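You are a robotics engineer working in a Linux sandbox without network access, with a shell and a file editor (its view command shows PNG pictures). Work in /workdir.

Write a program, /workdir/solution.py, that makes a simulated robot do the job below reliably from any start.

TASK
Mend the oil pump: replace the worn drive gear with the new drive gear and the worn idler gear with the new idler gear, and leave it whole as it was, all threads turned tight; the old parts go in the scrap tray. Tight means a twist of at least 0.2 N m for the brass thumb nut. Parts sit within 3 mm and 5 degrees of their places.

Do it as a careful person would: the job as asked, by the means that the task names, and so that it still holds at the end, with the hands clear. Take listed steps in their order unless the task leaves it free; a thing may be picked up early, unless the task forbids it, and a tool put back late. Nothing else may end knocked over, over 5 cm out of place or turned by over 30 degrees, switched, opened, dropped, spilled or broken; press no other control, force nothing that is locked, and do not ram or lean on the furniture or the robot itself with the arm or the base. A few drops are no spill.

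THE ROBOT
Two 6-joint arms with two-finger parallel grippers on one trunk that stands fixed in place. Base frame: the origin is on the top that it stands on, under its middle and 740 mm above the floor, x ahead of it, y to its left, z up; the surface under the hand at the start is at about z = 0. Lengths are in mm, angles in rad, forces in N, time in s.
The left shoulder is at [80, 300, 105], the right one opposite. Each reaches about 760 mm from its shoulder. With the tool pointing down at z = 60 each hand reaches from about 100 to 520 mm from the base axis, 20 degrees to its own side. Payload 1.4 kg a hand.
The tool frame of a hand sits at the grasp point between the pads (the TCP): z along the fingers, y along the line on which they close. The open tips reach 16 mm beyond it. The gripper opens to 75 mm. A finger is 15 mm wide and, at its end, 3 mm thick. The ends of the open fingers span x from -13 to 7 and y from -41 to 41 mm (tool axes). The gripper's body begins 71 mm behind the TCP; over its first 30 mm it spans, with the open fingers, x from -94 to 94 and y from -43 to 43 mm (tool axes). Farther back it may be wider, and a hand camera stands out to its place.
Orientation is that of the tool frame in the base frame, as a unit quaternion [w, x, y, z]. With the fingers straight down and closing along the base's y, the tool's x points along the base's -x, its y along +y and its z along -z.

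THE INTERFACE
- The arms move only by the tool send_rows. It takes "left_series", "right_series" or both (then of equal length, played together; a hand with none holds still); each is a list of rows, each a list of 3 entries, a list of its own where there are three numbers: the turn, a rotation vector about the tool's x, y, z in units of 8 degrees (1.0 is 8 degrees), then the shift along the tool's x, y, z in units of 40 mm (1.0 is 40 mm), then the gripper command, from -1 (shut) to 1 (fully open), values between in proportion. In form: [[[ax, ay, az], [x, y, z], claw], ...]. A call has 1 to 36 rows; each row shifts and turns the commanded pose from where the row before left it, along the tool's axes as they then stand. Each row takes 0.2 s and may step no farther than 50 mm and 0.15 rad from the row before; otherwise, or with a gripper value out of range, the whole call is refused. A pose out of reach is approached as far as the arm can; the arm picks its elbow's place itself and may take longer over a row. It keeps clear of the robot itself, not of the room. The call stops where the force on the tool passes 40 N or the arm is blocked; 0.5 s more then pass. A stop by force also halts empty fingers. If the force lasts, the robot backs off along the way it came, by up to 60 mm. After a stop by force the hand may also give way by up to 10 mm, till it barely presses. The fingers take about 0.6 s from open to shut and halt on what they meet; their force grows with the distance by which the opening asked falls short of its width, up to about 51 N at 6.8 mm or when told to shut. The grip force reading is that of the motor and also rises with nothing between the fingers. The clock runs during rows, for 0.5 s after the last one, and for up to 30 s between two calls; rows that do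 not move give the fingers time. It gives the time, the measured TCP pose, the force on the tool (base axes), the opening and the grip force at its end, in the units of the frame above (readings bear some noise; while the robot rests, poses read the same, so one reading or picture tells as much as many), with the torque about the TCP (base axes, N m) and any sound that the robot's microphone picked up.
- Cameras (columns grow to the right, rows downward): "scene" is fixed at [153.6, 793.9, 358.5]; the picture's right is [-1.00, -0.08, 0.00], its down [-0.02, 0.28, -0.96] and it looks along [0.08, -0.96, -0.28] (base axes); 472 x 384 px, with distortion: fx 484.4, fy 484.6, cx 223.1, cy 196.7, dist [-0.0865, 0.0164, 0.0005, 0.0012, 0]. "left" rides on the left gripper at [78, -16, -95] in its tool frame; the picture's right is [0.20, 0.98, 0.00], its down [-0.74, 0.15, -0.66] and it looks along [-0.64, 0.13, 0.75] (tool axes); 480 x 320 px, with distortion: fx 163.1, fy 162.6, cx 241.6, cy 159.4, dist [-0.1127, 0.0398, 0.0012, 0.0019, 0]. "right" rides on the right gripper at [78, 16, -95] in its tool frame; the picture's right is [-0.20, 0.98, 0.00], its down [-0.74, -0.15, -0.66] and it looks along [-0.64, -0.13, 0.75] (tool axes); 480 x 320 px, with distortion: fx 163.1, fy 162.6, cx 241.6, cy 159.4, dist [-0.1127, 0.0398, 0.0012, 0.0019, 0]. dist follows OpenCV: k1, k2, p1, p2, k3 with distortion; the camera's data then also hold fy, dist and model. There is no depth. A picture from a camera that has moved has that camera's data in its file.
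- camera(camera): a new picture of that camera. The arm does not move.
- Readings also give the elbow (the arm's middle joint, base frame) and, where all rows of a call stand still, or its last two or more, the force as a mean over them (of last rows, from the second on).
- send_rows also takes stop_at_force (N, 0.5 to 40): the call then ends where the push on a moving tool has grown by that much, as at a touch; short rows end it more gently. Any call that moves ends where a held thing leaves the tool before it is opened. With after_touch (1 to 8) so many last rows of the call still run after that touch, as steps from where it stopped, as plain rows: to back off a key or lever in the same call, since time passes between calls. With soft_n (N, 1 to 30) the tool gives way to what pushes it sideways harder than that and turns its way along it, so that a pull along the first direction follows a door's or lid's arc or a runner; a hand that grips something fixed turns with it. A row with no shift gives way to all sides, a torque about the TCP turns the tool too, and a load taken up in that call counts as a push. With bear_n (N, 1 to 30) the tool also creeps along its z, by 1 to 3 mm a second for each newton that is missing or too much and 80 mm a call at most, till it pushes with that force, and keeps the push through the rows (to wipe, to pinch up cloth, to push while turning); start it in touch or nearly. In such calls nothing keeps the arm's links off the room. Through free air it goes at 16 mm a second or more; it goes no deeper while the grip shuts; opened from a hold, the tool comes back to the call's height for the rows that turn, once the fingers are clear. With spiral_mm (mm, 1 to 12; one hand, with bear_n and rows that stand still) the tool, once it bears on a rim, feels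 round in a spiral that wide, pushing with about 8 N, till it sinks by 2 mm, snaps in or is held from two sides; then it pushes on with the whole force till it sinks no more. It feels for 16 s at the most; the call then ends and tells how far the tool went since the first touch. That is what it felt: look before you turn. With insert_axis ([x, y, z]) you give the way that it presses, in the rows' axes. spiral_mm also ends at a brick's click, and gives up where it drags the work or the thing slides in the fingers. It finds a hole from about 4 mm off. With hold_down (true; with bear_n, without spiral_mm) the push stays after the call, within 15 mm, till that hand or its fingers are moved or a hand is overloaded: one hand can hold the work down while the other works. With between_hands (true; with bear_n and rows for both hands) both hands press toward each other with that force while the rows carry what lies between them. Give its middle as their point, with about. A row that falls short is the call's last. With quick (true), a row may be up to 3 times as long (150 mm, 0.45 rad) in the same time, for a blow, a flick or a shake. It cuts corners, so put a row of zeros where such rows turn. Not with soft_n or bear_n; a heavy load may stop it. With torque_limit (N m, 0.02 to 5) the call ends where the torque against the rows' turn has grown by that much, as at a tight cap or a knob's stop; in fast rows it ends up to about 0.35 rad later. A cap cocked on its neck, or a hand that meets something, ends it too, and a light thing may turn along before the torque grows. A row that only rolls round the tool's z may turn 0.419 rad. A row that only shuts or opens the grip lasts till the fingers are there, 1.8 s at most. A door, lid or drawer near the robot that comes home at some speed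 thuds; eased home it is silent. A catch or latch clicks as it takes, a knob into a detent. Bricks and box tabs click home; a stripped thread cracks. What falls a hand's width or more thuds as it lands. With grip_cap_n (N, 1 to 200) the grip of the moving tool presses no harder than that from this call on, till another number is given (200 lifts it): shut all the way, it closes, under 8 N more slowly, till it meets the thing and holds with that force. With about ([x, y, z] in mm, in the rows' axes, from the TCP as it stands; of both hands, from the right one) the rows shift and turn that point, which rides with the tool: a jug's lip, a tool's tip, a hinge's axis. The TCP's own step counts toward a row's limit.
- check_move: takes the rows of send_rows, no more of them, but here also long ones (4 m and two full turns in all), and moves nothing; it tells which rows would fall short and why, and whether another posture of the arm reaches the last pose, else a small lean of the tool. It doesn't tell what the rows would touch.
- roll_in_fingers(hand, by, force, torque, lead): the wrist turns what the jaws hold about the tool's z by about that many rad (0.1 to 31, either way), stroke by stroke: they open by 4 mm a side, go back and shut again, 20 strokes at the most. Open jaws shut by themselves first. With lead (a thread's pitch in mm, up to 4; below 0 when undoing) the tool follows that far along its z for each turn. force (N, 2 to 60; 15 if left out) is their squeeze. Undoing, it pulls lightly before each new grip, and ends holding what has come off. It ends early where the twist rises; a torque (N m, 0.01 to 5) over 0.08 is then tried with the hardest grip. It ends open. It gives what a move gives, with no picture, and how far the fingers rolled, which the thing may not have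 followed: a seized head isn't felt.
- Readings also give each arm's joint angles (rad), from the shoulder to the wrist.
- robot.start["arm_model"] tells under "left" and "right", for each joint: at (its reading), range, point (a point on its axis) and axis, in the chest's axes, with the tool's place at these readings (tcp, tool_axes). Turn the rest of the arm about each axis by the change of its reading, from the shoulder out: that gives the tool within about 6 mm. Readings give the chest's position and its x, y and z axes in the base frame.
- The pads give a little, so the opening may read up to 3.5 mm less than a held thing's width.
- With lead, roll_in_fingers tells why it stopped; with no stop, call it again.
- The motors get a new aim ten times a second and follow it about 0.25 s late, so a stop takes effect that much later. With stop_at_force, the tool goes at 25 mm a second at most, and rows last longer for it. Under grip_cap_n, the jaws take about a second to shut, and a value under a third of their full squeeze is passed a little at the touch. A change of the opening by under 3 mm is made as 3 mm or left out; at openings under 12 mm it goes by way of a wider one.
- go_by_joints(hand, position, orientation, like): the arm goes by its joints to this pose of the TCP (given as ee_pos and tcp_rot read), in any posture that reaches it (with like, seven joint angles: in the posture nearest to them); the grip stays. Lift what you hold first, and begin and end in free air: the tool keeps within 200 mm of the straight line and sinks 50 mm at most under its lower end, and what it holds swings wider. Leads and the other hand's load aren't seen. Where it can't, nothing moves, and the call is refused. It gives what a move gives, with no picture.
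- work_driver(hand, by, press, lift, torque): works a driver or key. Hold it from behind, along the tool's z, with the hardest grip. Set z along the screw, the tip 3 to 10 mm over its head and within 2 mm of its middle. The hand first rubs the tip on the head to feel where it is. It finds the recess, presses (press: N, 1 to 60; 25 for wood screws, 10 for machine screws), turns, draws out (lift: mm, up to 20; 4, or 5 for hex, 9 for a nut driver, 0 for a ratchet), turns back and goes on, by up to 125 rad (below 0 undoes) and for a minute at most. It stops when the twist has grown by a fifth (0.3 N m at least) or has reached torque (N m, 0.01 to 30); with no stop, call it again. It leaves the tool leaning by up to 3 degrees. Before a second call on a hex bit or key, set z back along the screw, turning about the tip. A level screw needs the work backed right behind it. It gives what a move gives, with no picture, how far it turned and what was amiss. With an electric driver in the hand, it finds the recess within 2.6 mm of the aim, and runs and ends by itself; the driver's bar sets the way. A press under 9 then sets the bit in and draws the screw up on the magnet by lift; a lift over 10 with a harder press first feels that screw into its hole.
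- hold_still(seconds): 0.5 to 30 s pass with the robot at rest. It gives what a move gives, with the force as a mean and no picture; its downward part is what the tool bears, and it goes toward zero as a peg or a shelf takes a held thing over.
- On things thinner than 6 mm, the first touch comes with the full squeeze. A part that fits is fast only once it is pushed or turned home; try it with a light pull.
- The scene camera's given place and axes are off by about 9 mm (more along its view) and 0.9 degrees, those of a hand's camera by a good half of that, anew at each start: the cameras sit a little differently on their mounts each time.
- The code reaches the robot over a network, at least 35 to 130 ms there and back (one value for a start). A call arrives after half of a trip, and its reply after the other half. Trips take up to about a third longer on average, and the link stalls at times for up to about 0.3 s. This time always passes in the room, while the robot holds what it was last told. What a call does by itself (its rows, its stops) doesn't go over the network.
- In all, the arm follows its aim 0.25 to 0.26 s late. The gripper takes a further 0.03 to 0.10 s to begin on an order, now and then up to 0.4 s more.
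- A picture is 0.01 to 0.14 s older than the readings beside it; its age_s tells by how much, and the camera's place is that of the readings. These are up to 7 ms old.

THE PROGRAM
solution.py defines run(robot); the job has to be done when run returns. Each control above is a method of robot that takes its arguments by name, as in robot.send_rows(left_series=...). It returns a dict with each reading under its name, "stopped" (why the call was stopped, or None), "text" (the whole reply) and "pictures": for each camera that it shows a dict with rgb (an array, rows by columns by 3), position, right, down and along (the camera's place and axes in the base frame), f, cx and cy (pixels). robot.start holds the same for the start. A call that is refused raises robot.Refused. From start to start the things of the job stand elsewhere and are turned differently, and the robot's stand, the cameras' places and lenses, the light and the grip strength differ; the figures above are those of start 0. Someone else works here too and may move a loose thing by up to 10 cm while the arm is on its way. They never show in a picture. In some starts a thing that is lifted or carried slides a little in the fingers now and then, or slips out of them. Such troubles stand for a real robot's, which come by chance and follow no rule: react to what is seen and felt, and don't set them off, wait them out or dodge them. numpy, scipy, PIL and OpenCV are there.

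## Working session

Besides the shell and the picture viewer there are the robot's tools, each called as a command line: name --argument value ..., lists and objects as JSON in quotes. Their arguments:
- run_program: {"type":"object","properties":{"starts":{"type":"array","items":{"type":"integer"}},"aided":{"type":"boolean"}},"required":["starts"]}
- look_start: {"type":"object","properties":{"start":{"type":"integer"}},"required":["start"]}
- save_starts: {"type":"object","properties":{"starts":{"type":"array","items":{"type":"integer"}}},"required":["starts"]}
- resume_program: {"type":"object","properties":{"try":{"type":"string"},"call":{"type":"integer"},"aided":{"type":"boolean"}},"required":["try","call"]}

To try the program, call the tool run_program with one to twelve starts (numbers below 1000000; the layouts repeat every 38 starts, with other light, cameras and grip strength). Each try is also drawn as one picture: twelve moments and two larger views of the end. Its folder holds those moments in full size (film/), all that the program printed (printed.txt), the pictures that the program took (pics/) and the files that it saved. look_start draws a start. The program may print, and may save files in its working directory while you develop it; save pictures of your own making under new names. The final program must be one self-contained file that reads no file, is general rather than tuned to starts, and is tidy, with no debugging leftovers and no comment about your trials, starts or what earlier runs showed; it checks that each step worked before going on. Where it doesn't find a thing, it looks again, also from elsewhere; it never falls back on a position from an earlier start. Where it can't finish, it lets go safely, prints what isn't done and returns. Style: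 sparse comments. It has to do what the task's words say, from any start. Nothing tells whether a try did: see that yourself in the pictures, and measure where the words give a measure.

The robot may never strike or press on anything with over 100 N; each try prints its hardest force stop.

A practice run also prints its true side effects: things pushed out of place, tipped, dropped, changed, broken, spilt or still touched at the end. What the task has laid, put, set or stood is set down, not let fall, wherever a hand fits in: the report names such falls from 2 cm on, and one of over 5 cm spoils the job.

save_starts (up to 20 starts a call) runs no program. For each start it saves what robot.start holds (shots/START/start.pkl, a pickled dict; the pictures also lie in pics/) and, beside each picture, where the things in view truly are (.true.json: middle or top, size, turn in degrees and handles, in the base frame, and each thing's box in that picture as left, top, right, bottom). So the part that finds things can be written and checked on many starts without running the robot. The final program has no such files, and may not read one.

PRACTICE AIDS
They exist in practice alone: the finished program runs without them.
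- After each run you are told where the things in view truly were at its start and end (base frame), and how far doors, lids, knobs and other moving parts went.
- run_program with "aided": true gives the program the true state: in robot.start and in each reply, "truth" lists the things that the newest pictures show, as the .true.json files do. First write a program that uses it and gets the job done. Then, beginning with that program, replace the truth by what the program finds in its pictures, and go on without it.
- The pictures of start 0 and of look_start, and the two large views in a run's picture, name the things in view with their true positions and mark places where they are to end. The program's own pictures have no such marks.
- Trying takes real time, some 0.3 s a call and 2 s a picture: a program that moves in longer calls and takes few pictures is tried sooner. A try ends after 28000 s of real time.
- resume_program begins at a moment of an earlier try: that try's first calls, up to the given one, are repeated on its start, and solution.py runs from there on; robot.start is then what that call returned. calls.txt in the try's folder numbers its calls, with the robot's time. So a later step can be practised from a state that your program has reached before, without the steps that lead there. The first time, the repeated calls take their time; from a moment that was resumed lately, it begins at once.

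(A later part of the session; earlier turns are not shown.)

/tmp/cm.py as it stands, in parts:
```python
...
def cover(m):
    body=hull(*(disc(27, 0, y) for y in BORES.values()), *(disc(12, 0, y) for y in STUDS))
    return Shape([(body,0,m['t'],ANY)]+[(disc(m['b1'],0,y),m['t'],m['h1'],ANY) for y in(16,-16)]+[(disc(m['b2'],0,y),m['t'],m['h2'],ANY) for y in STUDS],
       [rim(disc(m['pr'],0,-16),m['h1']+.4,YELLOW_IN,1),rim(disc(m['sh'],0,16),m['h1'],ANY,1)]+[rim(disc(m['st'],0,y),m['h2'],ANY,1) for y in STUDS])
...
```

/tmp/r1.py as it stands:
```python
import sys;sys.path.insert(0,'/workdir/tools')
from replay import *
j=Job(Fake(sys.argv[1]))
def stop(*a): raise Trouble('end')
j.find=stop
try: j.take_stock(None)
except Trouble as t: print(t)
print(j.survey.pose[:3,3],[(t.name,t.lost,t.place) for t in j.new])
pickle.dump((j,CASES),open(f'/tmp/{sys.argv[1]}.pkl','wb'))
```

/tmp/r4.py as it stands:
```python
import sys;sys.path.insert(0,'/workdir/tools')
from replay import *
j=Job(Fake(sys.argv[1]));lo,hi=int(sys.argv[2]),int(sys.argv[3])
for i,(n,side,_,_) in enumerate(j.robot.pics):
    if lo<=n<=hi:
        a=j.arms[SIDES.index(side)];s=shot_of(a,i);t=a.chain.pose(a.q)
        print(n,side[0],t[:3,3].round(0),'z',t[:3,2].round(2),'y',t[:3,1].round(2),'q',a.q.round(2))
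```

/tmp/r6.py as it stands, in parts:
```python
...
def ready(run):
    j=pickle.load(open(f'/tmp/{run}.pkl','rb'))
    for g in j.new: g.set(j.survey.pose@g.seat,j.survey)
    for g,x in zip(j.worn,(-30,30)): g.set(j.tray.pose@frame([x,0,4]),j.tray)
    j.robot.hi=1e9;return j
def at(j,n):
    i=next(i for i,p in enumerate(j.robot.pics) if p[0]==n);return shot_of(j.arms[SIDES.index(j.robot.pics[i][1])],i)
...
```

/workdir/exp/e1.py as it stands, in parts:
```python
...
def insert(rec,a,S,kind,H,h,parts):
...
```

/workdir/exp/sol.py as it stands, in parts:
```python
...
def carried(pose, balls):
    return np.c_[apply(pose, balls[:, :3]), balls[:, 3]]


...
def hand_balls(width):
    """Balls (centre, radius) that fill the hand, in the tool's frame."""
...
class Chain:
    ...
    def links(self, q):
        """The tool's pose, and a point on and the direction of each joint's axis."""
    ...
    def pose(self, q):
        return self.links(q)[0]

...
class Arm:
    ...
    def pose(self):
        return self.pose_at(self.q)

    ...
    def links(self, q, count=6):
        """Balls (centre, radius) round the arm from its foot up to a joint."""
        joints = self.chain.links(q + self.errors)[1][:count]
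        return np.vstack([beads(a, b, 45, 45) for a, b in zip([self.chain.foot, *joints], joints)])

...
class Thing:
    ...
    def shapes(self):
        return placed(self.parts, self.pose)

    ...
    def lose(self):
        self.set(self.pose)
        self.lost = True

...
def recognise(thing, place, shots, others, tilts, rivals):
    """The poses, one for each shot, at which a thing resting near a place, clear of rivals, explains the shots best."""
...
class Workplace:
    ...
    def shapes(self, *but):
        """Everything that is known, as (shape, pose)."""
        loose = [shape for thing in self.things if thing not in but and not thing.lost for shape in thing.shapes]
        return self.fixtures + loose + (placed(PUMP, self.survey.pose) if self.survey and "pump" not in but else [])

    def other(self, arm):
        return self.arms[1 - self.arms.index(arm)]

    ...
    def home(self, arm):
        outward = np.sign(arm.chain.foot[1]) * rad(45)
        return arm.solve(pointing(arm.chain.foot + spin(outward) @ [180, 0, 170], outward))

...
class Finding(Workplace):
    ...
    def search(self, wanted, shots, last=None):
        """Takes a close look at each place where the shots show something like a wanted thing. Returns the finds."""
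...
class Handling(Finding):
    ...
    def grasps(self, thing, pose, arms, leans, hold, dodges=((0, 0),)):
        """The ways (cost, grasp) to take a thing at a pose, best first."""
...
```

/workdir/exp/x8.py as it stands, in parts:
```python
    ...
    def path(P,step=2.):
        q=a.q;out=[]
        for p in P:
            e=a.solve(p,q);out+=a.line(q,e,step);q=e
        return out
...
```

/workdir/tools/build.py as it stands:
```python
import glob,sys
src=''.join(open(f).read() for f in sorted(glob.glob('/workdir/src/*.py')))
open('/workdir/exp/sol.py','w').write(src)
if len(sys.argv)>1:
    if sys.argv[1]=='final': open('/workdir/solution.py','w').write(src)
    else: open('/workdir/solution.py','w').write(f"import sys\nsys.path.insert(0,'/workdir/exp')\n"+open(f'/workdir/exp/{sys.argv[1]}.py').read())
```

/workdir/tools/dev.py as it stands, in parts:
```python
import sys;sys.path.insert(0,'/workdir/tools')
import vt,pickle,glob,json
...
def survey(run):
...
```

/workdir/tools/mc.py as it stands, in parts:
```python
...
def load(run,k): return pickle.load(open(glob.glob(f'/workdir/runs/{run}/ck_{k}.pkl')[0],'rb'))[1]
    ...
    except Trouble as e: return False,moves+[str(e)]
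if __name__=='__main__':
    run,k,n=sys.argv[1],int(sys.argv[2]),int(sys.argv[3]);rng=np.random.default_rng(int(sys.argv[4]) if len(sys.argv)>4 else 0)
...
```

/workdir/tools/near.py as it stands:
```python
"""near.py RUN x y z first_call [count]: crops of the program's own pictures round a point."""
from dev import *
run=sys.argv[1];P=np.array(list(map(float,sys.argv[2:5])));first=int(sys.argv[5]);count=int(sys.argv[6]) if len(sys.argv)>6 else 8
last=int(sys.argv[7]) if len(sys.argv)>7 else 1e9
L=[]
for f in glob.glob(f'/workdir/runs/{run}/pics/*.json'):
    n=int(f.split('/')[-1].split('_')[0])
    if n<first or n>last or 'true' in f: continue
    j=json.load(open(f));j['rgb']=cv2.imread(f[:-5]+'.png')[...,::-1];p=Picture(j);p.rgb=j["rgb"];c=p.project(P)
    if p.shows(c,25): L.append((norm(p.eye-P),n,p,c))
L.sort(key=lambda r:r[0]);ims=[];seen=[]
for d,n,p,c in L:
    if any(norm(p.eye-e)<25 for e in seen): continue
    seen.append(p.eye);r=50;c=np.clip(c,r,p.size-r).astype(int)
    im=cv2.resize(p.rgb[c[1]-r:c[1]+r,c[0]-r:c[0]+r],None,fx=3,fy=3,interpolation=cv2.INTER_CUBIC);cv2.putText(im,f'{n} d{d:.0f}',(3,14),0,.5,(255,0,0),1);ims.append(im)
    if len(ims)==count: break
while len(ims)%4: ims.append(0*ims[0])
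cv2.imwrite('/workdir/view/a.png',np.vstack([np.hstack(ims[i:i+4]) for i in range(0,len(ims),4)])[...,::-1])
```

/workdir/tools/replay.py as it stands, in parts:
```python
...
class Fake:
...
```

```bash
cd /workdir && python3 tools/build.py final && cat > /tmp/g1.py <<'EOF'
import pickle,re,collections
G=pickle.load(open('/workdir/runs/056_start1037/guard.pkl','rb'))
c=collections.Counter(re.sub(r'-?\d+(\.\d+)?','N',g['text'])[:260] for g in G)
print(len(G))
for k,v in c.most_common(14): print(v,k)
for g in [g for g in G if 'every' not in g['text']][:6]: print(g['side'],g['p'].round(),round(g['turn'],1),g['lean'],g['text'][:400])
EOF
python3 /tmp/g1.py
```

```text
900
564 every row is in reach
20 left hand would fall short: row N, N, N, N, N, N, N, N, N, N, N, N, N, N (row N: the arm would meet the robot's body; short by N mm and N rad; no clear posture reaches the last pose from here)
15 right hand would fall short: row N, N, N, N, N, N, N, N, N, N, N, N, N, N (row N: the arm would meet the robot's body; short by N mm and N rad; no clear posture reaches the last pose from here)
12 left hand would fall short: row N, N, N (row N: the arm would meet the robot's body; short by N mm and N rad; no clear posture reaches the last pose from here; it does with the tool turned by [N, N, N] rad about the base axes)
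11 right hand would fall short: row N (row N: the arm would meet the robot's body; short by N mm and N rad; no clear posture reaches the last pose from here; it does with the tool turned by [N, N, N] rad about the base axes)
11 left hand would fall short: row N (row N: the arm would meet the robot's body; short by N mm and N rad; no clear posture reaches the last pose from here; it does with the tool turned by [N, N, N] rad about the base axes)
10 right hand would fall short: row N, N, N, N, N, N, N, N, N, N, N, N, N, N, N, N, N, N, N, N (row N: the arm would meet the robot's body; short by N mm and N rad; no clear posture reaches the last pose from here; it does with the tool turned by [N, N, N] rad ab
9 left hand would fall short: row N, N, N, N, N, N, N, N, N, N, N, N, N, N, N, N, N, N, N, N (row N: the arm would meet the robot's body; short by N mm and N rad; no clear posture reaches the last pose from here; it does with the tool turned by [N, N, N] rad abo
8 right hand would fall short: row N, N, N, N, N, N (row N: the arm would meet the robot's body; short by N mm and N rad; no clear posture reaches the last pose from here; it does with the tool turned by [N, N, N] rad about the base axes)
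8 right hand would fall short: row N, N, N (row N: the arm would meet the robot's body; short by N mm and N rad; no clear posture reaches the last pose from here; it does with the tool turned by [N, N, N] rad about the base axes)
8 right hand would fall short: row N, N, N, N, N, N, N, N, N, N, N, N, N, N, N, N, N, N, N, N, N (row N: the arm would meet the other arm; short by N mm and N rad; no clear posture reaches the last pose from here)
7 right hand would fall short: row N, N, N, N, N, N, N, N, N, N, N, N, N, N, N (row N: the arm would meet the robot's body; short by N mm and N rad; no clear posture reaches the last pose from here)
7 left hand would fall short: row N, N, N, N, N, N, N, N, N, N, N, N, N, N, N, N, N, N, N, N (row N: the arm would meet the robot's body; short by N mm and N rad; no clear posture reaches the last pose from here)
7 right hand would fall short: row N, N (row N: the arm would meet the robot's body; short by N mm and N rad; no clear posture reaches the last pose from here; it does with the tool turned by [N, N, N] rad about the base axes)
left [ 85. 145.   0.] 2.9 0.0 left hand would fall short: row 31, 32, 33, 34, 35 (row 31: the arm would meet the robot's body; short by 4.0 mm and 0.0 rad; no clear posture reaches the last pose from here; it does with the tool turned by [0.244, -0.07, 0.0] rad about the base axes)
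left [  59. -165.    0.] 3.6 0.4 left hand would fall short: row 25, 26, 27, 28, 29, 30, 31, 32, 33, 34, 35 (row 25: the arm would meet the robot's body; short by 4.0 mm and 0.0 rad; no clear posture reaches the last pose from here)
left [124. 411.   0.] 2.9 0.3 left hand would fall short: row 32, 33, 34, 35 (row 32: the arm would meet the robot's body; short by 7.0 mm and 0.0 rad; no clear posture reaches the last pose from here; it does with the tool turned by [-0.489, 0.122, 0.157] rad about the base axes)
right [  79. -187.    0.] 6.0 -0.6 right hand would fall short: row 21, 22, 23, 24, 25, 26, 27, 28, 29, 30, 31, 32, 33, 34, 35 (row 21: the arm would meet the robot's body; short by 4.0 mm and 0.0 rad; no clear posture reaches the last pose from here)
left [181. 342.   0.] 5.7 0.6 left hand would fall short: row 18, 19, 20, 21, 22, 23, 24, 25, 26, 27, 28, 29, 30, 31, 32, 33, 34, 35 (row 18: the arm would meet the robot's body; short by 4.0 mm and 0.0 rad; no clear posture reaches the last pose from here; it does with the tool turned by [-0.175, 0.122, -0.14] rad about the base axes)
left [ 60. 170.   0.] 3.4 -0.6 left hand would fall short: row 22, 23, 24, 25, 26, 27, 28, 29, 30, 31, 32, 33, 34, 35 (row 22: the arm would meet the robot's body; short by 5.0 mm and 0.0 rad; no clear posture reaches the last pose from here)
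```

```bash
cd /workdir && cat > /tmp/g2.py <<'EOF'
import sys;sys.path.insert(0,'/workdir/tools')
from replay import *
import re,collections
G=pickle.load(open('/workdir/runs/056_start1037/guard.pkl','rb'))
j=Job(Fake('054_start1037'))
balls=hand_balls(43)
def selfs(j,arm,q,balls):
    read = carried(arm.chain.pose(q), balls);other=j.other(arm);out=[];which=[]
    for body, near in ((arm.links(q - arm.errors, 3) + [0, 0, 0, 14], balls[:, 3] < 40),(other.links(j.home(other)) + [0, 0, 0, 25],balls[:, 3] > 4),(STAND, balls[:, 3] > 4)):
        d=cdist(read[near, :3], body[:, :3]) - read[near, 3:] - body[:, 3];a,b=np.unravel_index(d.argmin(),d.shape)
        out.append(d.min());which.append((balls[near][a],body[b]))
    return np.array(out),which
rows=[]
for g in G:
    arm=j.arms[SIDES.index(g['side'])];m=re.search(r'\(row (\d+): ([^;]*)',g['text'])
    n=int(m[1]) if m else 36;g['n']=n;g['why']=m[2] if m else 'ok'
    g['arm']=arm
if __name__=='__main__':
    print(collections.Counter(g['why'] for g in G),np.bincount([g['n'] for g in G]))
    F=[(selfs(j,g['arm'],g['path'][g['n']-1],balls),g) for g in G if 16<g['n']<36]
    ok=np.array([min(selfs(j,g['arm'],q,balls)[0].min() for q in g['path'][15:g['n']-1:3].tolist()+[g['path'][g['n']-2]]) for g in G if g['n']>17])
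    print('model at first refused',np.percentile([f[0][0].min() for f in F],[0,5,25,50,75,90,95,100]).round())
    print('model at last allowed',np.percentile(ok,[0,5,25,50,75,90,95,100]).round())
    F.sort(key=lambda f:-f[0][0].min())
    for (s,w),g in F[:50]:
        q=g['path'][g['n']-1];t=g['arm'].chain.pose(q);k=s.argmin()
        print(g['side'][0],g['why'][19:28],t[:3,3].round(),'lean',g['lean'],'turn',round(g['turn'],1),s.round(),w[k][0].round(),w[k][1].round(),q.round(1))
EOF
python3 /tmp/g2.py
```

```text
Counter({'ok': 564, "the arm would meet the robot's body": 286, 'the arm would meet the other arm': 49, "the arm can't take that pose from this posture": 1}) [  0   0   0   0   0   0   0   0   0   0   0   0   4   2  27  36  37   5   4   8   2  17  43  12   7  10  11   7   9  10  11  10   8  20  14  22 564]
model at first refused [-49. -16.  -9.  -3.   7.  17.  19.  35.]
model at last allowed [-48. -17.  -3.   7.  21.  29.  34.  40.]
r the robot [ 79. 146.  84.] lean -0.6 turn 3.0 [134.  46.  35.] [-31. -27. -18.   4.] [ 60. 210.   0.  52.] [ 1.8  0.9  0.9  1.5  2.1 -1.1]
l the robot [  80. -167.   66.] lean -0.8 turn 0.3 [183.  35.  32.] [-22. -27. -18.   4.] [  60. -210.    0.   52.] [1.2 0.8 1.3 1.1 0.8 1.5]
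l the robot [ 79. -98.  53.] lean -0.6 turn 3.6 [104.  63.  31.] [-50.  33. -43.   9.] [  60. -210.    0.   52.] [ 1.8  0.9  1.1  1.5  2.1 -0.9]
r the robot [39. 67. 49.] lean -0.6 turn 0.5 [96. 82. 28.] [  90.  -22. -110.   20.] [-37.   0. 156.  42.] [1.4 0.8 1.2 1.5 1.1 0.8]
r the robot [ 97. -99.  53.] lean -0.6 turn 1.6 [ 27. 113.  29.] [  90.   22. -110.   20.] [  70. -210.  234.   59.] [ 1.5  0.5  1.8  1.5  1.6 -0.1]
r the robot [ 76. 159.  53.] lean -0.6 turn 6.0 [183.  30.  25.] [ -6.  27. -18.   4.] [ 60. 210.   0.  52.] [1.2 0.7 1.3 1.1 1.  1.5]
l the robot [205. -40.  37.] lean -0.8 turn 3.7 [108.  46.  23.] [ -84.    0. -166.   45.] [  60. -210.    0.   52.] [ 1.5  0.8  1.3  1.4  2.2 -0.9]
r the robot [ 49. 159.  55.] lean -0.3 turn 5.9 [183.  29.  21.] [ -6.  27. -18.   4.] [ 60. 210.   0.  52.] [1.4 0.6 1.3 1.1 1.3 1.8]
r the robot [35. 70. 61.] lean -0.6 turn 5.9 [182. 118.  21.] [ -2. -33. -43.   9.] [-20.   0. 100.  42.] [1.3 0.3 2.  0.8 1.  1.7]
l the robot [  49. -162.   64.] lean 0.6 turn 3.6 [189.  21.  28.] [-82.  37. -66.  12.] [  63. -303.  192.   70.] [ 1.5  0.6  1.3  1.   1.  -1.2]
r the robot [ 60. 174.  70.] lean 0.7 turn 6.2 [156.  20.  30.] [-60.  37. -66.  12.] [ 67. 307. 163.  70.] [1.7 0.9 0.8 1.5 2.3 1.8]
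l the robot [  59. -160.   56.] lean 0.6 turn 3.3 [172.  28.  20.] [  2.  27. -18.   4.] [  60. -210.    0.   52.] [ 1.4  0.7  1.1  1.3  1.  -1.5]
r the robot [ 53. 157.  54.] lean 0.4 turn 2.6 [186.  19.  23.] [ -84.    0. -166.   45.] [ 56. 296. 250.  70.] [ 1.5  0.6  1.2  1.   1.2 -1. ]
l the robot [ 77. -29.  39.] lean 0.8 turn 3.9 [142. 166.  19.] [-74. -36. -55.  10.] [-20.   0. 100.  42.] [ 1.3 -0.   2.3  0.4  0.9 -0.9]
r the robot [107. 171.  47.] lean 0.2 turn 3.5 [157.  18.  19.] [ -44.    0. -240.   45.] [ 49. 289. 307.  70.] [ 1.5  0.9  0.9  1.5  1.4 -2. ]
r the robot [ 82. -26.  27.] lean 0.0 turn 1.1 [ 74. 145.  18.] [ -5.  37. -66.  12.] [-20.   0. 100.  42.] [1.4 0.2 2.  0.9 1.6 0.4]
l the robot [94. 24. 19.] lean 0.0 turn 4.5 [ 75. 129.  18.] [-49. -37. -66.  12.] [-20.   0. 100.  42.] [ 1.5  0.3  2.   0.9  1.6 -0.3]
r the robot [ 80. -19.  35.] lean 0.0 turn 1.0 [ 79. 140.  18.] [ -5.  37. -66.  12.] [-20.   0. 100.  42.] [1.4 0.2 1.9 1.  1.6 0.4]
l the robot [ 69. -27.  59.] lean -0.3 turn 4.7 [60. 32. 18.] [ -2. -33. -43.   9.] [-20.   0. 100.  42.] [ 1.6  0.7  1.2  1.5  1.6 -0.1]
l the robot [  68. -197.   69.] lean 0.8 turn 4.5 [223.  17.  31.] [-74.  36. -55.  10.] [  67. -307.  163.   70.] [ 1.5  0.4  1.8  0.2  1.4 -0.2]
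r the robot [  86. -166.   68.] lean 0.6 turn 3.0 [ 17. 345.  34.] [-24.  36. -55.  10.] [  70. -283.  105.   59.] [ 1.  -0.4  2.4  1.4  1.1 -2. ]
r the robot [ 61. 176.  49.] lean 0.6 turn 1.6 [215.  21.  17.] [  90.   22. -110.   20.] [-20.   0. 100.  42.] [ 1.6  0.4  1.6  0.4  1.5 -0.1]
l the robot [-10. 109.  51.] lean 0.2 turn 5.8 [ 75. 270.  17.] [-44. -36. -55.  10.] [-20.   0. 100.  42.] [ 1.9 -0.2  2.3  1.   1.8  1.4]
r the robot [ 69. 164.  72.] lean 0.6 turn 0.4 [181.  17.  33.] [-82.  37. -66.  12.] [ 63. 304. 192.  70.] [1.7 0.7 1.2 1.1 2.1 1.3]
l the robot [ 107. -182.   67.] lean 0.2 turn 2.8 [156.  17.  37.] [ -57.    0. -215.   45.] [  49. -289.  307.   70.] [ 1.5  0.9  0.8  1.5  1.4 -2. ]
r the robot [  61. -171.   72.] lean 0.0 turn 2.6 [ 16. 311.  35.] [ -4.  36. -55.  10.] [  55. -280.  105.   59.] [ 1.8 -0.4  2.4  1.2  1.6 -0.8]
l the robot [75. 48. 19.] lean 0.2 turn 5.4 [ 59. 194.  16.] [ -5. -37. -66.  12.] [-20.   0. 100.  42.] [ 1.5 -0.   2.2  0.7  1.7  0.6]
r the robot [ 85. 161.  55.] lean 0.7 turn 0.1 [173.  27.  16.] [  2.  27. -18.   4.] [ 60. 210.   0.  52.] [1.7 0.8 1.1 1.3 2.3 1.5]
l the robot [ 33. 166.  70.] lean -0.8 turn 2.9 [ 16. 358.  25.] [  90.  -22. -110.   20.] [ 33. 285. 222.  59.] [ 2.6  0.1  2.4  1.3  2.1 -0.6]
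r the robot [  56. -173.   71.] lean -0.3 turn 0.3 [ 15. 330.  32.] [ -4. -36. -55.  10.] [  70. -282.  105.   59.] [ 1.1 -0.3  2.4  1.3  1.4  0.8]
l the robot [  63. -160.   58.] lean 0.3 turn 2.9 [156.  15.  22.] [ -44.    0. -240.   45.] [  49. -289.  307.   70.] [ 1.5  0.8  0.9  1.5  1.3 -1.8]
l the robot [  69. -159.   58.] lean 0.4 turn 3.6 [182.  14.  28.] [-82.  37. -66.  12.] [  67. -307.  163.   70.] [ 1.5  0.7  1.2  1.1  1.2 -1.1]
l the robot [ 43. -82.  19.] lean 0.3 turn 4.0 [170.  77.  14.] [ -5. -37. -66.  12.] [-20.   0. 100.  42.] [ 1.6  0.4  1.8  0.8  1.4 -0.7]
r the robot [104. -11.  18.] lean 0.7 turn 0.8 [ 95. 196.  14.] [-15.  24. -91.  22.] [-20.   0. 100.  42.] [ 1.6 -0.1  2.5  0.3  2.1  0.7]
l the robot [ 92. 164.  47.] lean 0.0 turn 0.3 [ 13. 336.  16.] [-16.  37. -66.  12.] [ 70. 283. 105.  59.] [ 1.  -0.5  2.5  1.1  1.6  1.3]
l the robot [200. -73.  33.] lean -0.8 turn 3.6 [120.  40.  13.] [ -84.    0. -166.   45.] [  60. -210.    0.   52.] [ 1.6  0.9  1.2  1.4  2.3 -1. ]
l the robot [81. 21. 35.] lean 0.2 turn 5.3 [ 77. 168.  13.] [ -5. -37. -66.  12.] [-20.   0. 100.  42.] [1.5 0.1 2.1 0.8 1.7 0.5]
l the robot [103. 182.  72.] lean 0.0 turn 4.1 [ 12. 294.  36.] [  90.  -22. -110.   20.] [ 59. 306. 158.  59.] [ 1.5 -0.5  2.4  1.2  1.6 -0.7]
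l the robot [80. 50. 28.] lean 0.0 turn 4.8 [ 55. 153.  12.] [-49. -37. -66.  12.] [-20.   0. 100.  42.] [ 1.5  0.2  2.   0.9  1.6 -0. ]
l the robot [192. 392.  84.] lean -0.8 turn 2.7 [ 15. 594.  12.] [-82.  37. -66.  12.] [ 60. 390.   0.  52.] [-1.6 -0.2  2.5  1.2  0.9  0.9]
l the robot [ 101. -190.   21.] lean 0.8 turn 3.7 [201.  12.  13.] [-82.  37. -66.  12.] [  71. -310.  134.   70.] [ 1.3  0.7  1.3  0.8  0.8 -1.2]
l the robot [ 42. 166.  69.] lean -0.6 turn 3.4 [ 12. 338.  35.] [  90.  -22. -110.   20.] [ 42. 280. 222.  59.] [ 2.3  0.1  2.3  1.3  1.9 -0.5]
l the robot [ 76. 437.  52.] lean 0.0 turn 6.1 [ 12. 605.  17.] [ -5. -37. -66.  12.] [ 68. 318. 105.  59.] [-1.1 -0.5  2.5  1.1  1.6 -1.3]
r the robot [  21. -160.   41.] lean 0.6 turn 3.0 [ 10. 344.  10.] [  2.  27. -18.   4.] [  60. -210.    0.   52.] [ 1.4 -0.5  2.6  1.1  1.  -1.6]
l the other [  20. -158.   37.] lean 0.6 turn 2.9 [156.  15.  10.] [  2.  27. -18.   4.] [  60. -210.    0.   52.] [ 1.5  0.9  0.9  1.5  1.  -1.9]
l the robot [85. -3. 22.] lean 0.6 turn 4.3 [ 90. 181.  10.] [-74. -36. -55.  10.] [-20.   0. 100.  42.] [ 1.4 -0.1  2.4  0.3  1.2 -0.6]
r the robot [ -13. -162.   28.] lean 0.0 turn 0.0 [ 12. 338.  10.] [-31. -27. -18.   4.] [  60. -210.    0.   52.] [ 1.8 -0.5  2.6  1.   1.6  1.8]
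l the robot [60. 62. 27.] lean 0.3 turn 5.2 [ 31. 215.   9.] [-38. -37. -66.  12.] [-20.   0. 100.  42.] [ 1.6 -0.2  2.4  0.7  1.7  0.5]
r the robot [  59. -167.   71.] lean 0.0 turn 6.1 [  9. 348.  35.] [-24. -36. -55.  10.] [  66. -281.  105.   59.] [ 1.2 -0.6  2.4  1.3  1.6  1.4]
r the robot [111. -63.  63.] lean -0.3 turn 3.4 [ 86. 251.   8.] [-82. -37. -66.  12.] [-20.   0. 100.  42.] [ 1.7 -0.2  2.3  1.   1.9 -1.7]
```

```bash
cd /workdir/tools && python3 near.py 054_start1037 94 -186 10 300 8
```

```text
(no output)
```

View /workdir/view/a.png

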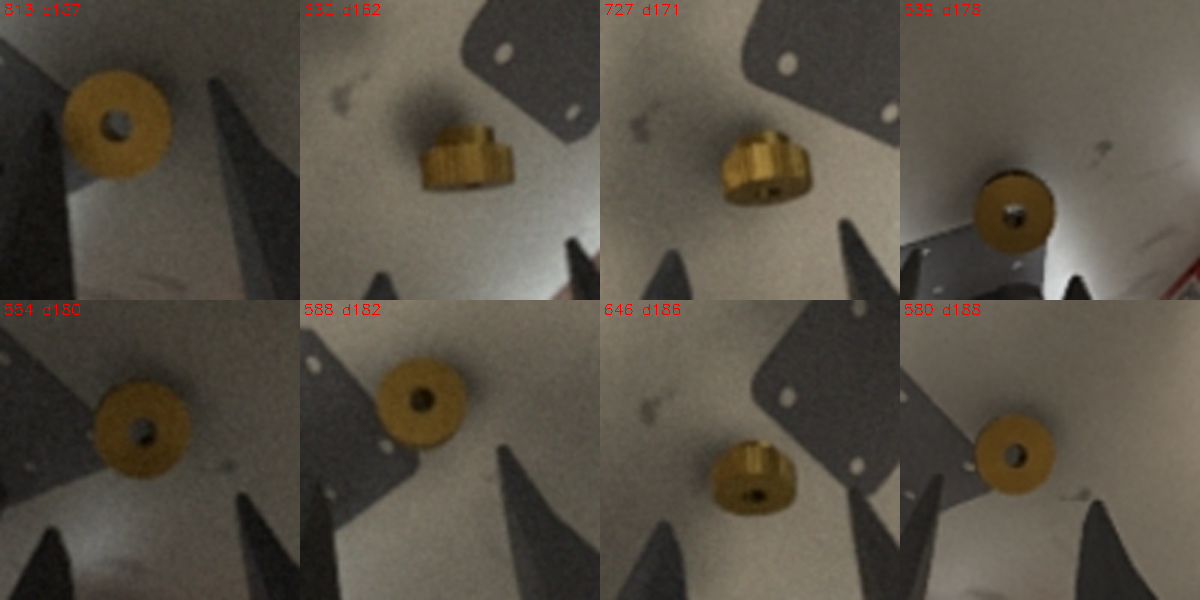

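```bash
cd /workdir && python3 /tmp/r1.py 054_start1037 2>&1 | tail -2; python3 /tmp/r1.py 054_start1041 2>&1 | tail -2; python3 /tmp/r4.py 054_start1037 470 600 | cut -c1-130; grep -n "go_by\|camera" runs/054_start1037/calls.txt | awk -F'[: ]' '$2>440 && $2<570 {printf "%s:%s ", $2, substr($5,1,3)}'
```

```text
   judge new drive gear [88, 92, 95] off [2, 2, 2] spare 0.36 like [0.59 0.5  0.62] [412. 238.  19.] tilt 1 [1.   0.03 0.17 0.05]
[ 321.58 -147.56    0.  ] [('new drive gear', False, array([412.2 , 237.56,  18.74])), ('new idler gear', False, array([419.88,  66.33,  19.47]))]
   judge new drive gear [106, 110, 113] off [4, 2, 3] spare 0.27 like [0.53 0.48 0.43] [252. 334.  17.] tilt 1 [ 0.66 -0.15  0.13 -0.02]
[223.07 -44.71   0.  ] [('new drive gear', False, array([252.  , 334.12,  16.76])), ('new idler gear', False, array([92.94, 97.9 , 20.87]))]
503 r [  93. -168.   73.] z [-0.14 -0.12 -0.98] y [-0.75 -0.64  0.18] q [ 1.43 -0.26  2.28  1.27  1.45 -0.86]
526 l [  87. -157.   70.] z [-0.33 -0.23 -0.92] y [ 0.52  0.76 -0.38] q [1.32 0.74 1.11 1.14 1.18 0.72]
539 l [  60. -161.   68.] z [ 0.23 -0.51 -0.83] y [ 0.9  -0.21  0.39] q [ 1.7   0.45  1.59  0.59  1.88 -0.27]
554 r [  81. -158.   70.] z [ 0.22 -0.44 -0.87] y [ 0.43  0.85 -0.32] q [ 1.46 -0.1   2.2   1.49  1.85  1.93]
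580 l [  76. -163.   72.] z [-0.01 -0.32 -0.95] y [ 0.75  0.62 -0.22] q [1.47 0.59 1.27 0.95 1.53 0.62]
588 r [  94. -170.   72.] z [-0.29 -0.28 -0.92] y [ 0.46  0.8  -0.39] q [ 0.91 -0.14  2.27  1.42  1.51  1.45]
443:go_ 450:go_ 453:cam 454:go_ 456:go_ 458:go_ 460:go_ 465:go_ 467:go_ 469:go_ 475:cam 476:go_ 478:go_ 480:go_ 482:go_ 488:cam 489:go_ 491:go_ 493:go_ 495:go_ 502:cam 503:go_ 505:go_ 507:go_ 509:go_ 512:go_ 514:go_ 516:go_ 518:go_ 522:go_ 524:go_ 527:cam 531:go_ 535:cam 536:go_ 538:go_ 540:go_ 542:go_ 547:go_ 549:go_ 552:cam 553:go_ 555:go_ 557:go_ 559:go_ 565:cam 566:go_ 568:go_ 
```

```bash
cd /workdir && cat > /tmp/r9.py <<'EOF'
import sys;sys.path.insert(0,'/tmp')
from r6 import *
for run in ('054_start1037','054_start1041'):
    j=ready(run)
    pickle.dump(dict(state=j.survey.state,spread=j.survey.spread,mounts=[a.mount for a in j.arms],leaf=[p for s,p in j.fixtures[1:]],plain=j.plain,busy=j.busy,tray=j.tray.pose),open(f'/workdir/exp/state_{run[-4:]}.pkl','wb'))
j=ready('054_start1037');n=j.nuts[1];n.lose()
print([p[0] for p in j.robot.pics if 400<p[0]<700])
shots=[at(j,k) for k in (554,646,682)]
n.set(recognise(n,np.array([94,-186,0.]),shots,j.shapes(),ANY_TILT,[])[-1]);print(n.place,n.pose[:3,2])
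pickle.dump(n.pose,open('/workdir/exp/nut_1037.pkl','wb'))
j.cover.set(j.survey.pose@j.cover.seat,j.survey)
for lw in (0,7,14,30):
    j.leeway=lw
    dodges=list(itertools.product((0, 0.35, -0.35, 0.7, -0.7),(0, 4, 7)))
    print(lw,[(round(c,1),g.arm.side[0],round(g.turn),g.lean,g.roll,g.rise) for c,g in j.grasps(n,n.pose,j.arms,ANY_LEAN,BY_RIM,dodges)])
EOF
python3 /tmp/r9.py
```

```text
Traceback (most recent call last):
  File "/tmp/r9.py", line 4, in <module>
    j=ready(run)
  File "/tmp/r6.py", line 9, in ready
    j=pickle.load(open(f'/tmp/{run}.pkl','rb'))
AttributeError: Can't get attribute 'stop' on <module '__main__' from '/tmp/r9.py'>
```

```bash
cd /workdir && sed -i 's/^pickle.dump/del j.find;pickle.dump/' /tmp/r1.py && python3 /tmp/r1.py 054_start1037 >/dev/null 2>&1; python3 /tmp/r1.py 054_start1041 > /dev/null 2>&1; python3 /tmp/r9.py 2>&1 | tail -12
```

```text
Traceback (most recent call last):
  File "/tmp/r9.py", line 4, in <module>
    j=ready(run)
  File "/tmp/r6.py", line 10, in ready
    for g in j.new: g.set(j.survey.pose@g.seat,j.survey)
             ^^^^^
AttributeError: 'tuple' object has no attribute 'new'
```

```bash
cd /workdir && sed -i 's/pickle.dump((j,CASES),/pickle.dump(j,/' /tmp/r1.py && python3 /tmp/r1.py 054_start1037 >/dev/null 2>&1; python3 /tmp/r1.py 054_start1041 > /dev/null 2>&1; python3 /tmp/r9.py 2>&1 | tail -12
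```

```text
[402, 405, 407, 410, 427, 430, 433, 437, 440, 443, 446, 503, 526, 539, 554, 580, 588, 606, 619, 633, 646, 657, 670, 682, 697]
[  73.87 -177.25   13.44] [-0.26  0.7   0.66]
0 [(np.float64(3.9), 'r', 3, 0.0, 0.35, 4), (np.float64(4.9), 'r', 0, 0.0, 0.7, 4), (np.float64(5.2), 'l', 0, 0.3, 0.35, 0), (np.float64(5.6), 'r', 0, 0.3, 0.7, 4), (np.float64(6.2), 'r', 3, -0.3, 0.7, 7), (np.float64(6.4), 'r', 0, -0.3, 0.7, 7), (np.float64(6.7), 'l', 0, 0.0, 0.7, 4), (np.float64(7.0), 'r', 3, -0.6, 0.7, 7)]
7 [(np.float64(2.1), 'r', 3, 0.0, 0.35, 0), (np.float64(3.1), 'r', 3, -0.3, 0.35, 0), (np.float64(4.7), 'r', 3, 0.3, 0.35, 4), (np.float64(4.7), 'l', 0, 0.3, 0.35, 0), (np.float64(4.9), 'r', 0, 0.0, 0.7, 4), (np.float64(5.2), 'r', 0, -0.3, 0.7, 4), (np.float64(5.5), 'r', 0, 0.3, 0.7, 4), (np.float64(6.6), 'r', 3, -0.6, 0.7, 7), (np.float64(6.7), 'l', 0, 0.0, 0.7, 4)]
14 [(np.float64(2.1), 'r', 3, 0.0, 0.35, 0), (np.float64(2.7), 'r', 3, -0.3, 0.35, 0), (np.float64(2.7), 'r', 3, 0.3, 0.35, 0), (np.float64(3.5), 'r', 3, -0.6, 0.35, 0), (np.float64(4.6), 'l', 0, 0.3, 0.35, 0), (np.float64(4.9), 'r', 0, 0.0, 0.7, 4), (np.float64(5.2), 'r', 0, -0.3, 0.7, 4), (np.float64(5.5), 'r', 0, 0.3, 0.7, 4), (np.float64(6.7), 'l', 0, 0.0, 0.7, 4), (np.float64(7.5), 'r', 3, -0.8, 0.35, 7)]
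30 [(np.float64(2.0), 'r', 3, 0.3, 0, 0), (np.float64(2.1), 'r', 3, 0.0, 0.35, 0), (np.float64(2.6), 'r', 3, -0.6, 0, 0), (np.float64(2.6), 'r', 0, 0.0, 0.35, 0), (np.float64(2.7), 'r', 3, -0.3, 0.35, 0), (np.float64(3.0), 'r', 0, -0.6, 0.35, 0), (np.float64(3.1), 'r', 0, -0.3, 0.35, 0), (np.float64(3.5), 'l', 0, 0.3, 0, 0), (np.float64(3.8), 'r', 3, -0.8, 0.35, 0), (np.float64(4.3), 'l', 0, 0.0, 0.35, 0), (np.float64(5.5), 'r', 0, 0.3, 0.7, 4)]
```

```bash
cd /workdir && cat > /tmp/g3.py <<'EOF'
import sys;sys.path.insert(0,'/tmp')
from g2 import *
c=collections.Counter()
for g in G:
    if g['n']==36: continue
    L=list(map(int,re.findall(r'\d+',g['text'].split('(')[0])))
    tail=re.sub(r'-?\d+(\.\d+)?','N',g['text'].split('rad;',1)[-1] if 'rad;' in g['text'] else 'none')[:70]
    c[(g['n']<=15,35 in L,tail)]+=1
for k,v in c.most_common(): print(v,k)
print([g['text'] for g in G if g['n']<36 and 35 not in map(int,re.findall(r'\d+',g['text'].split('(')[0]))][:3])
EOF
python3 /tmp/g3.py
```

```text
166 (False, True, ' no clear posture reaches the last pose from here; it does with the to')
85 (False, True, ' no clear posture reaches the last pose from here)')
27 (True, True, ' no clear posture reaches the last pose from here)')
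26 (True, True, ' no clear posture reaches the last pose from here; it does with the to')
14 (False, True, ' another posture of the arm reaches the last pose)')
12 (True, True, ' another posture of the arm reaches the last pose)')
4 (True, False, ' another posture of the arm reaches the last pose)')
1 (False, False, ' no clear posture reaches the last pose from here; it does with the to')
1 (False, False, ' another posture of the arm reaches the last pose)')
['left hand would fall short: row 15, 16 (row 15: the arm would meet the other arm; short by 22.0 mm and 0.035 rad; another posture of the arm reaches the last pose)', "left hand would fall short: row 14, 15, 16, 17, 18, 19, 20, 21, 22, 25, 26, 30, 33 (row 14: the arm would meet the robot's body; short by 39.0 mm and 0.122 rad; another posture of the arm reaches the last pose)", "right hand would fall short: row 15 (row 15: the arm can't take that pose from this posture; short by 11.0 mm and 0.017 rad; another posture of the arm reaches the last pose)"]
```

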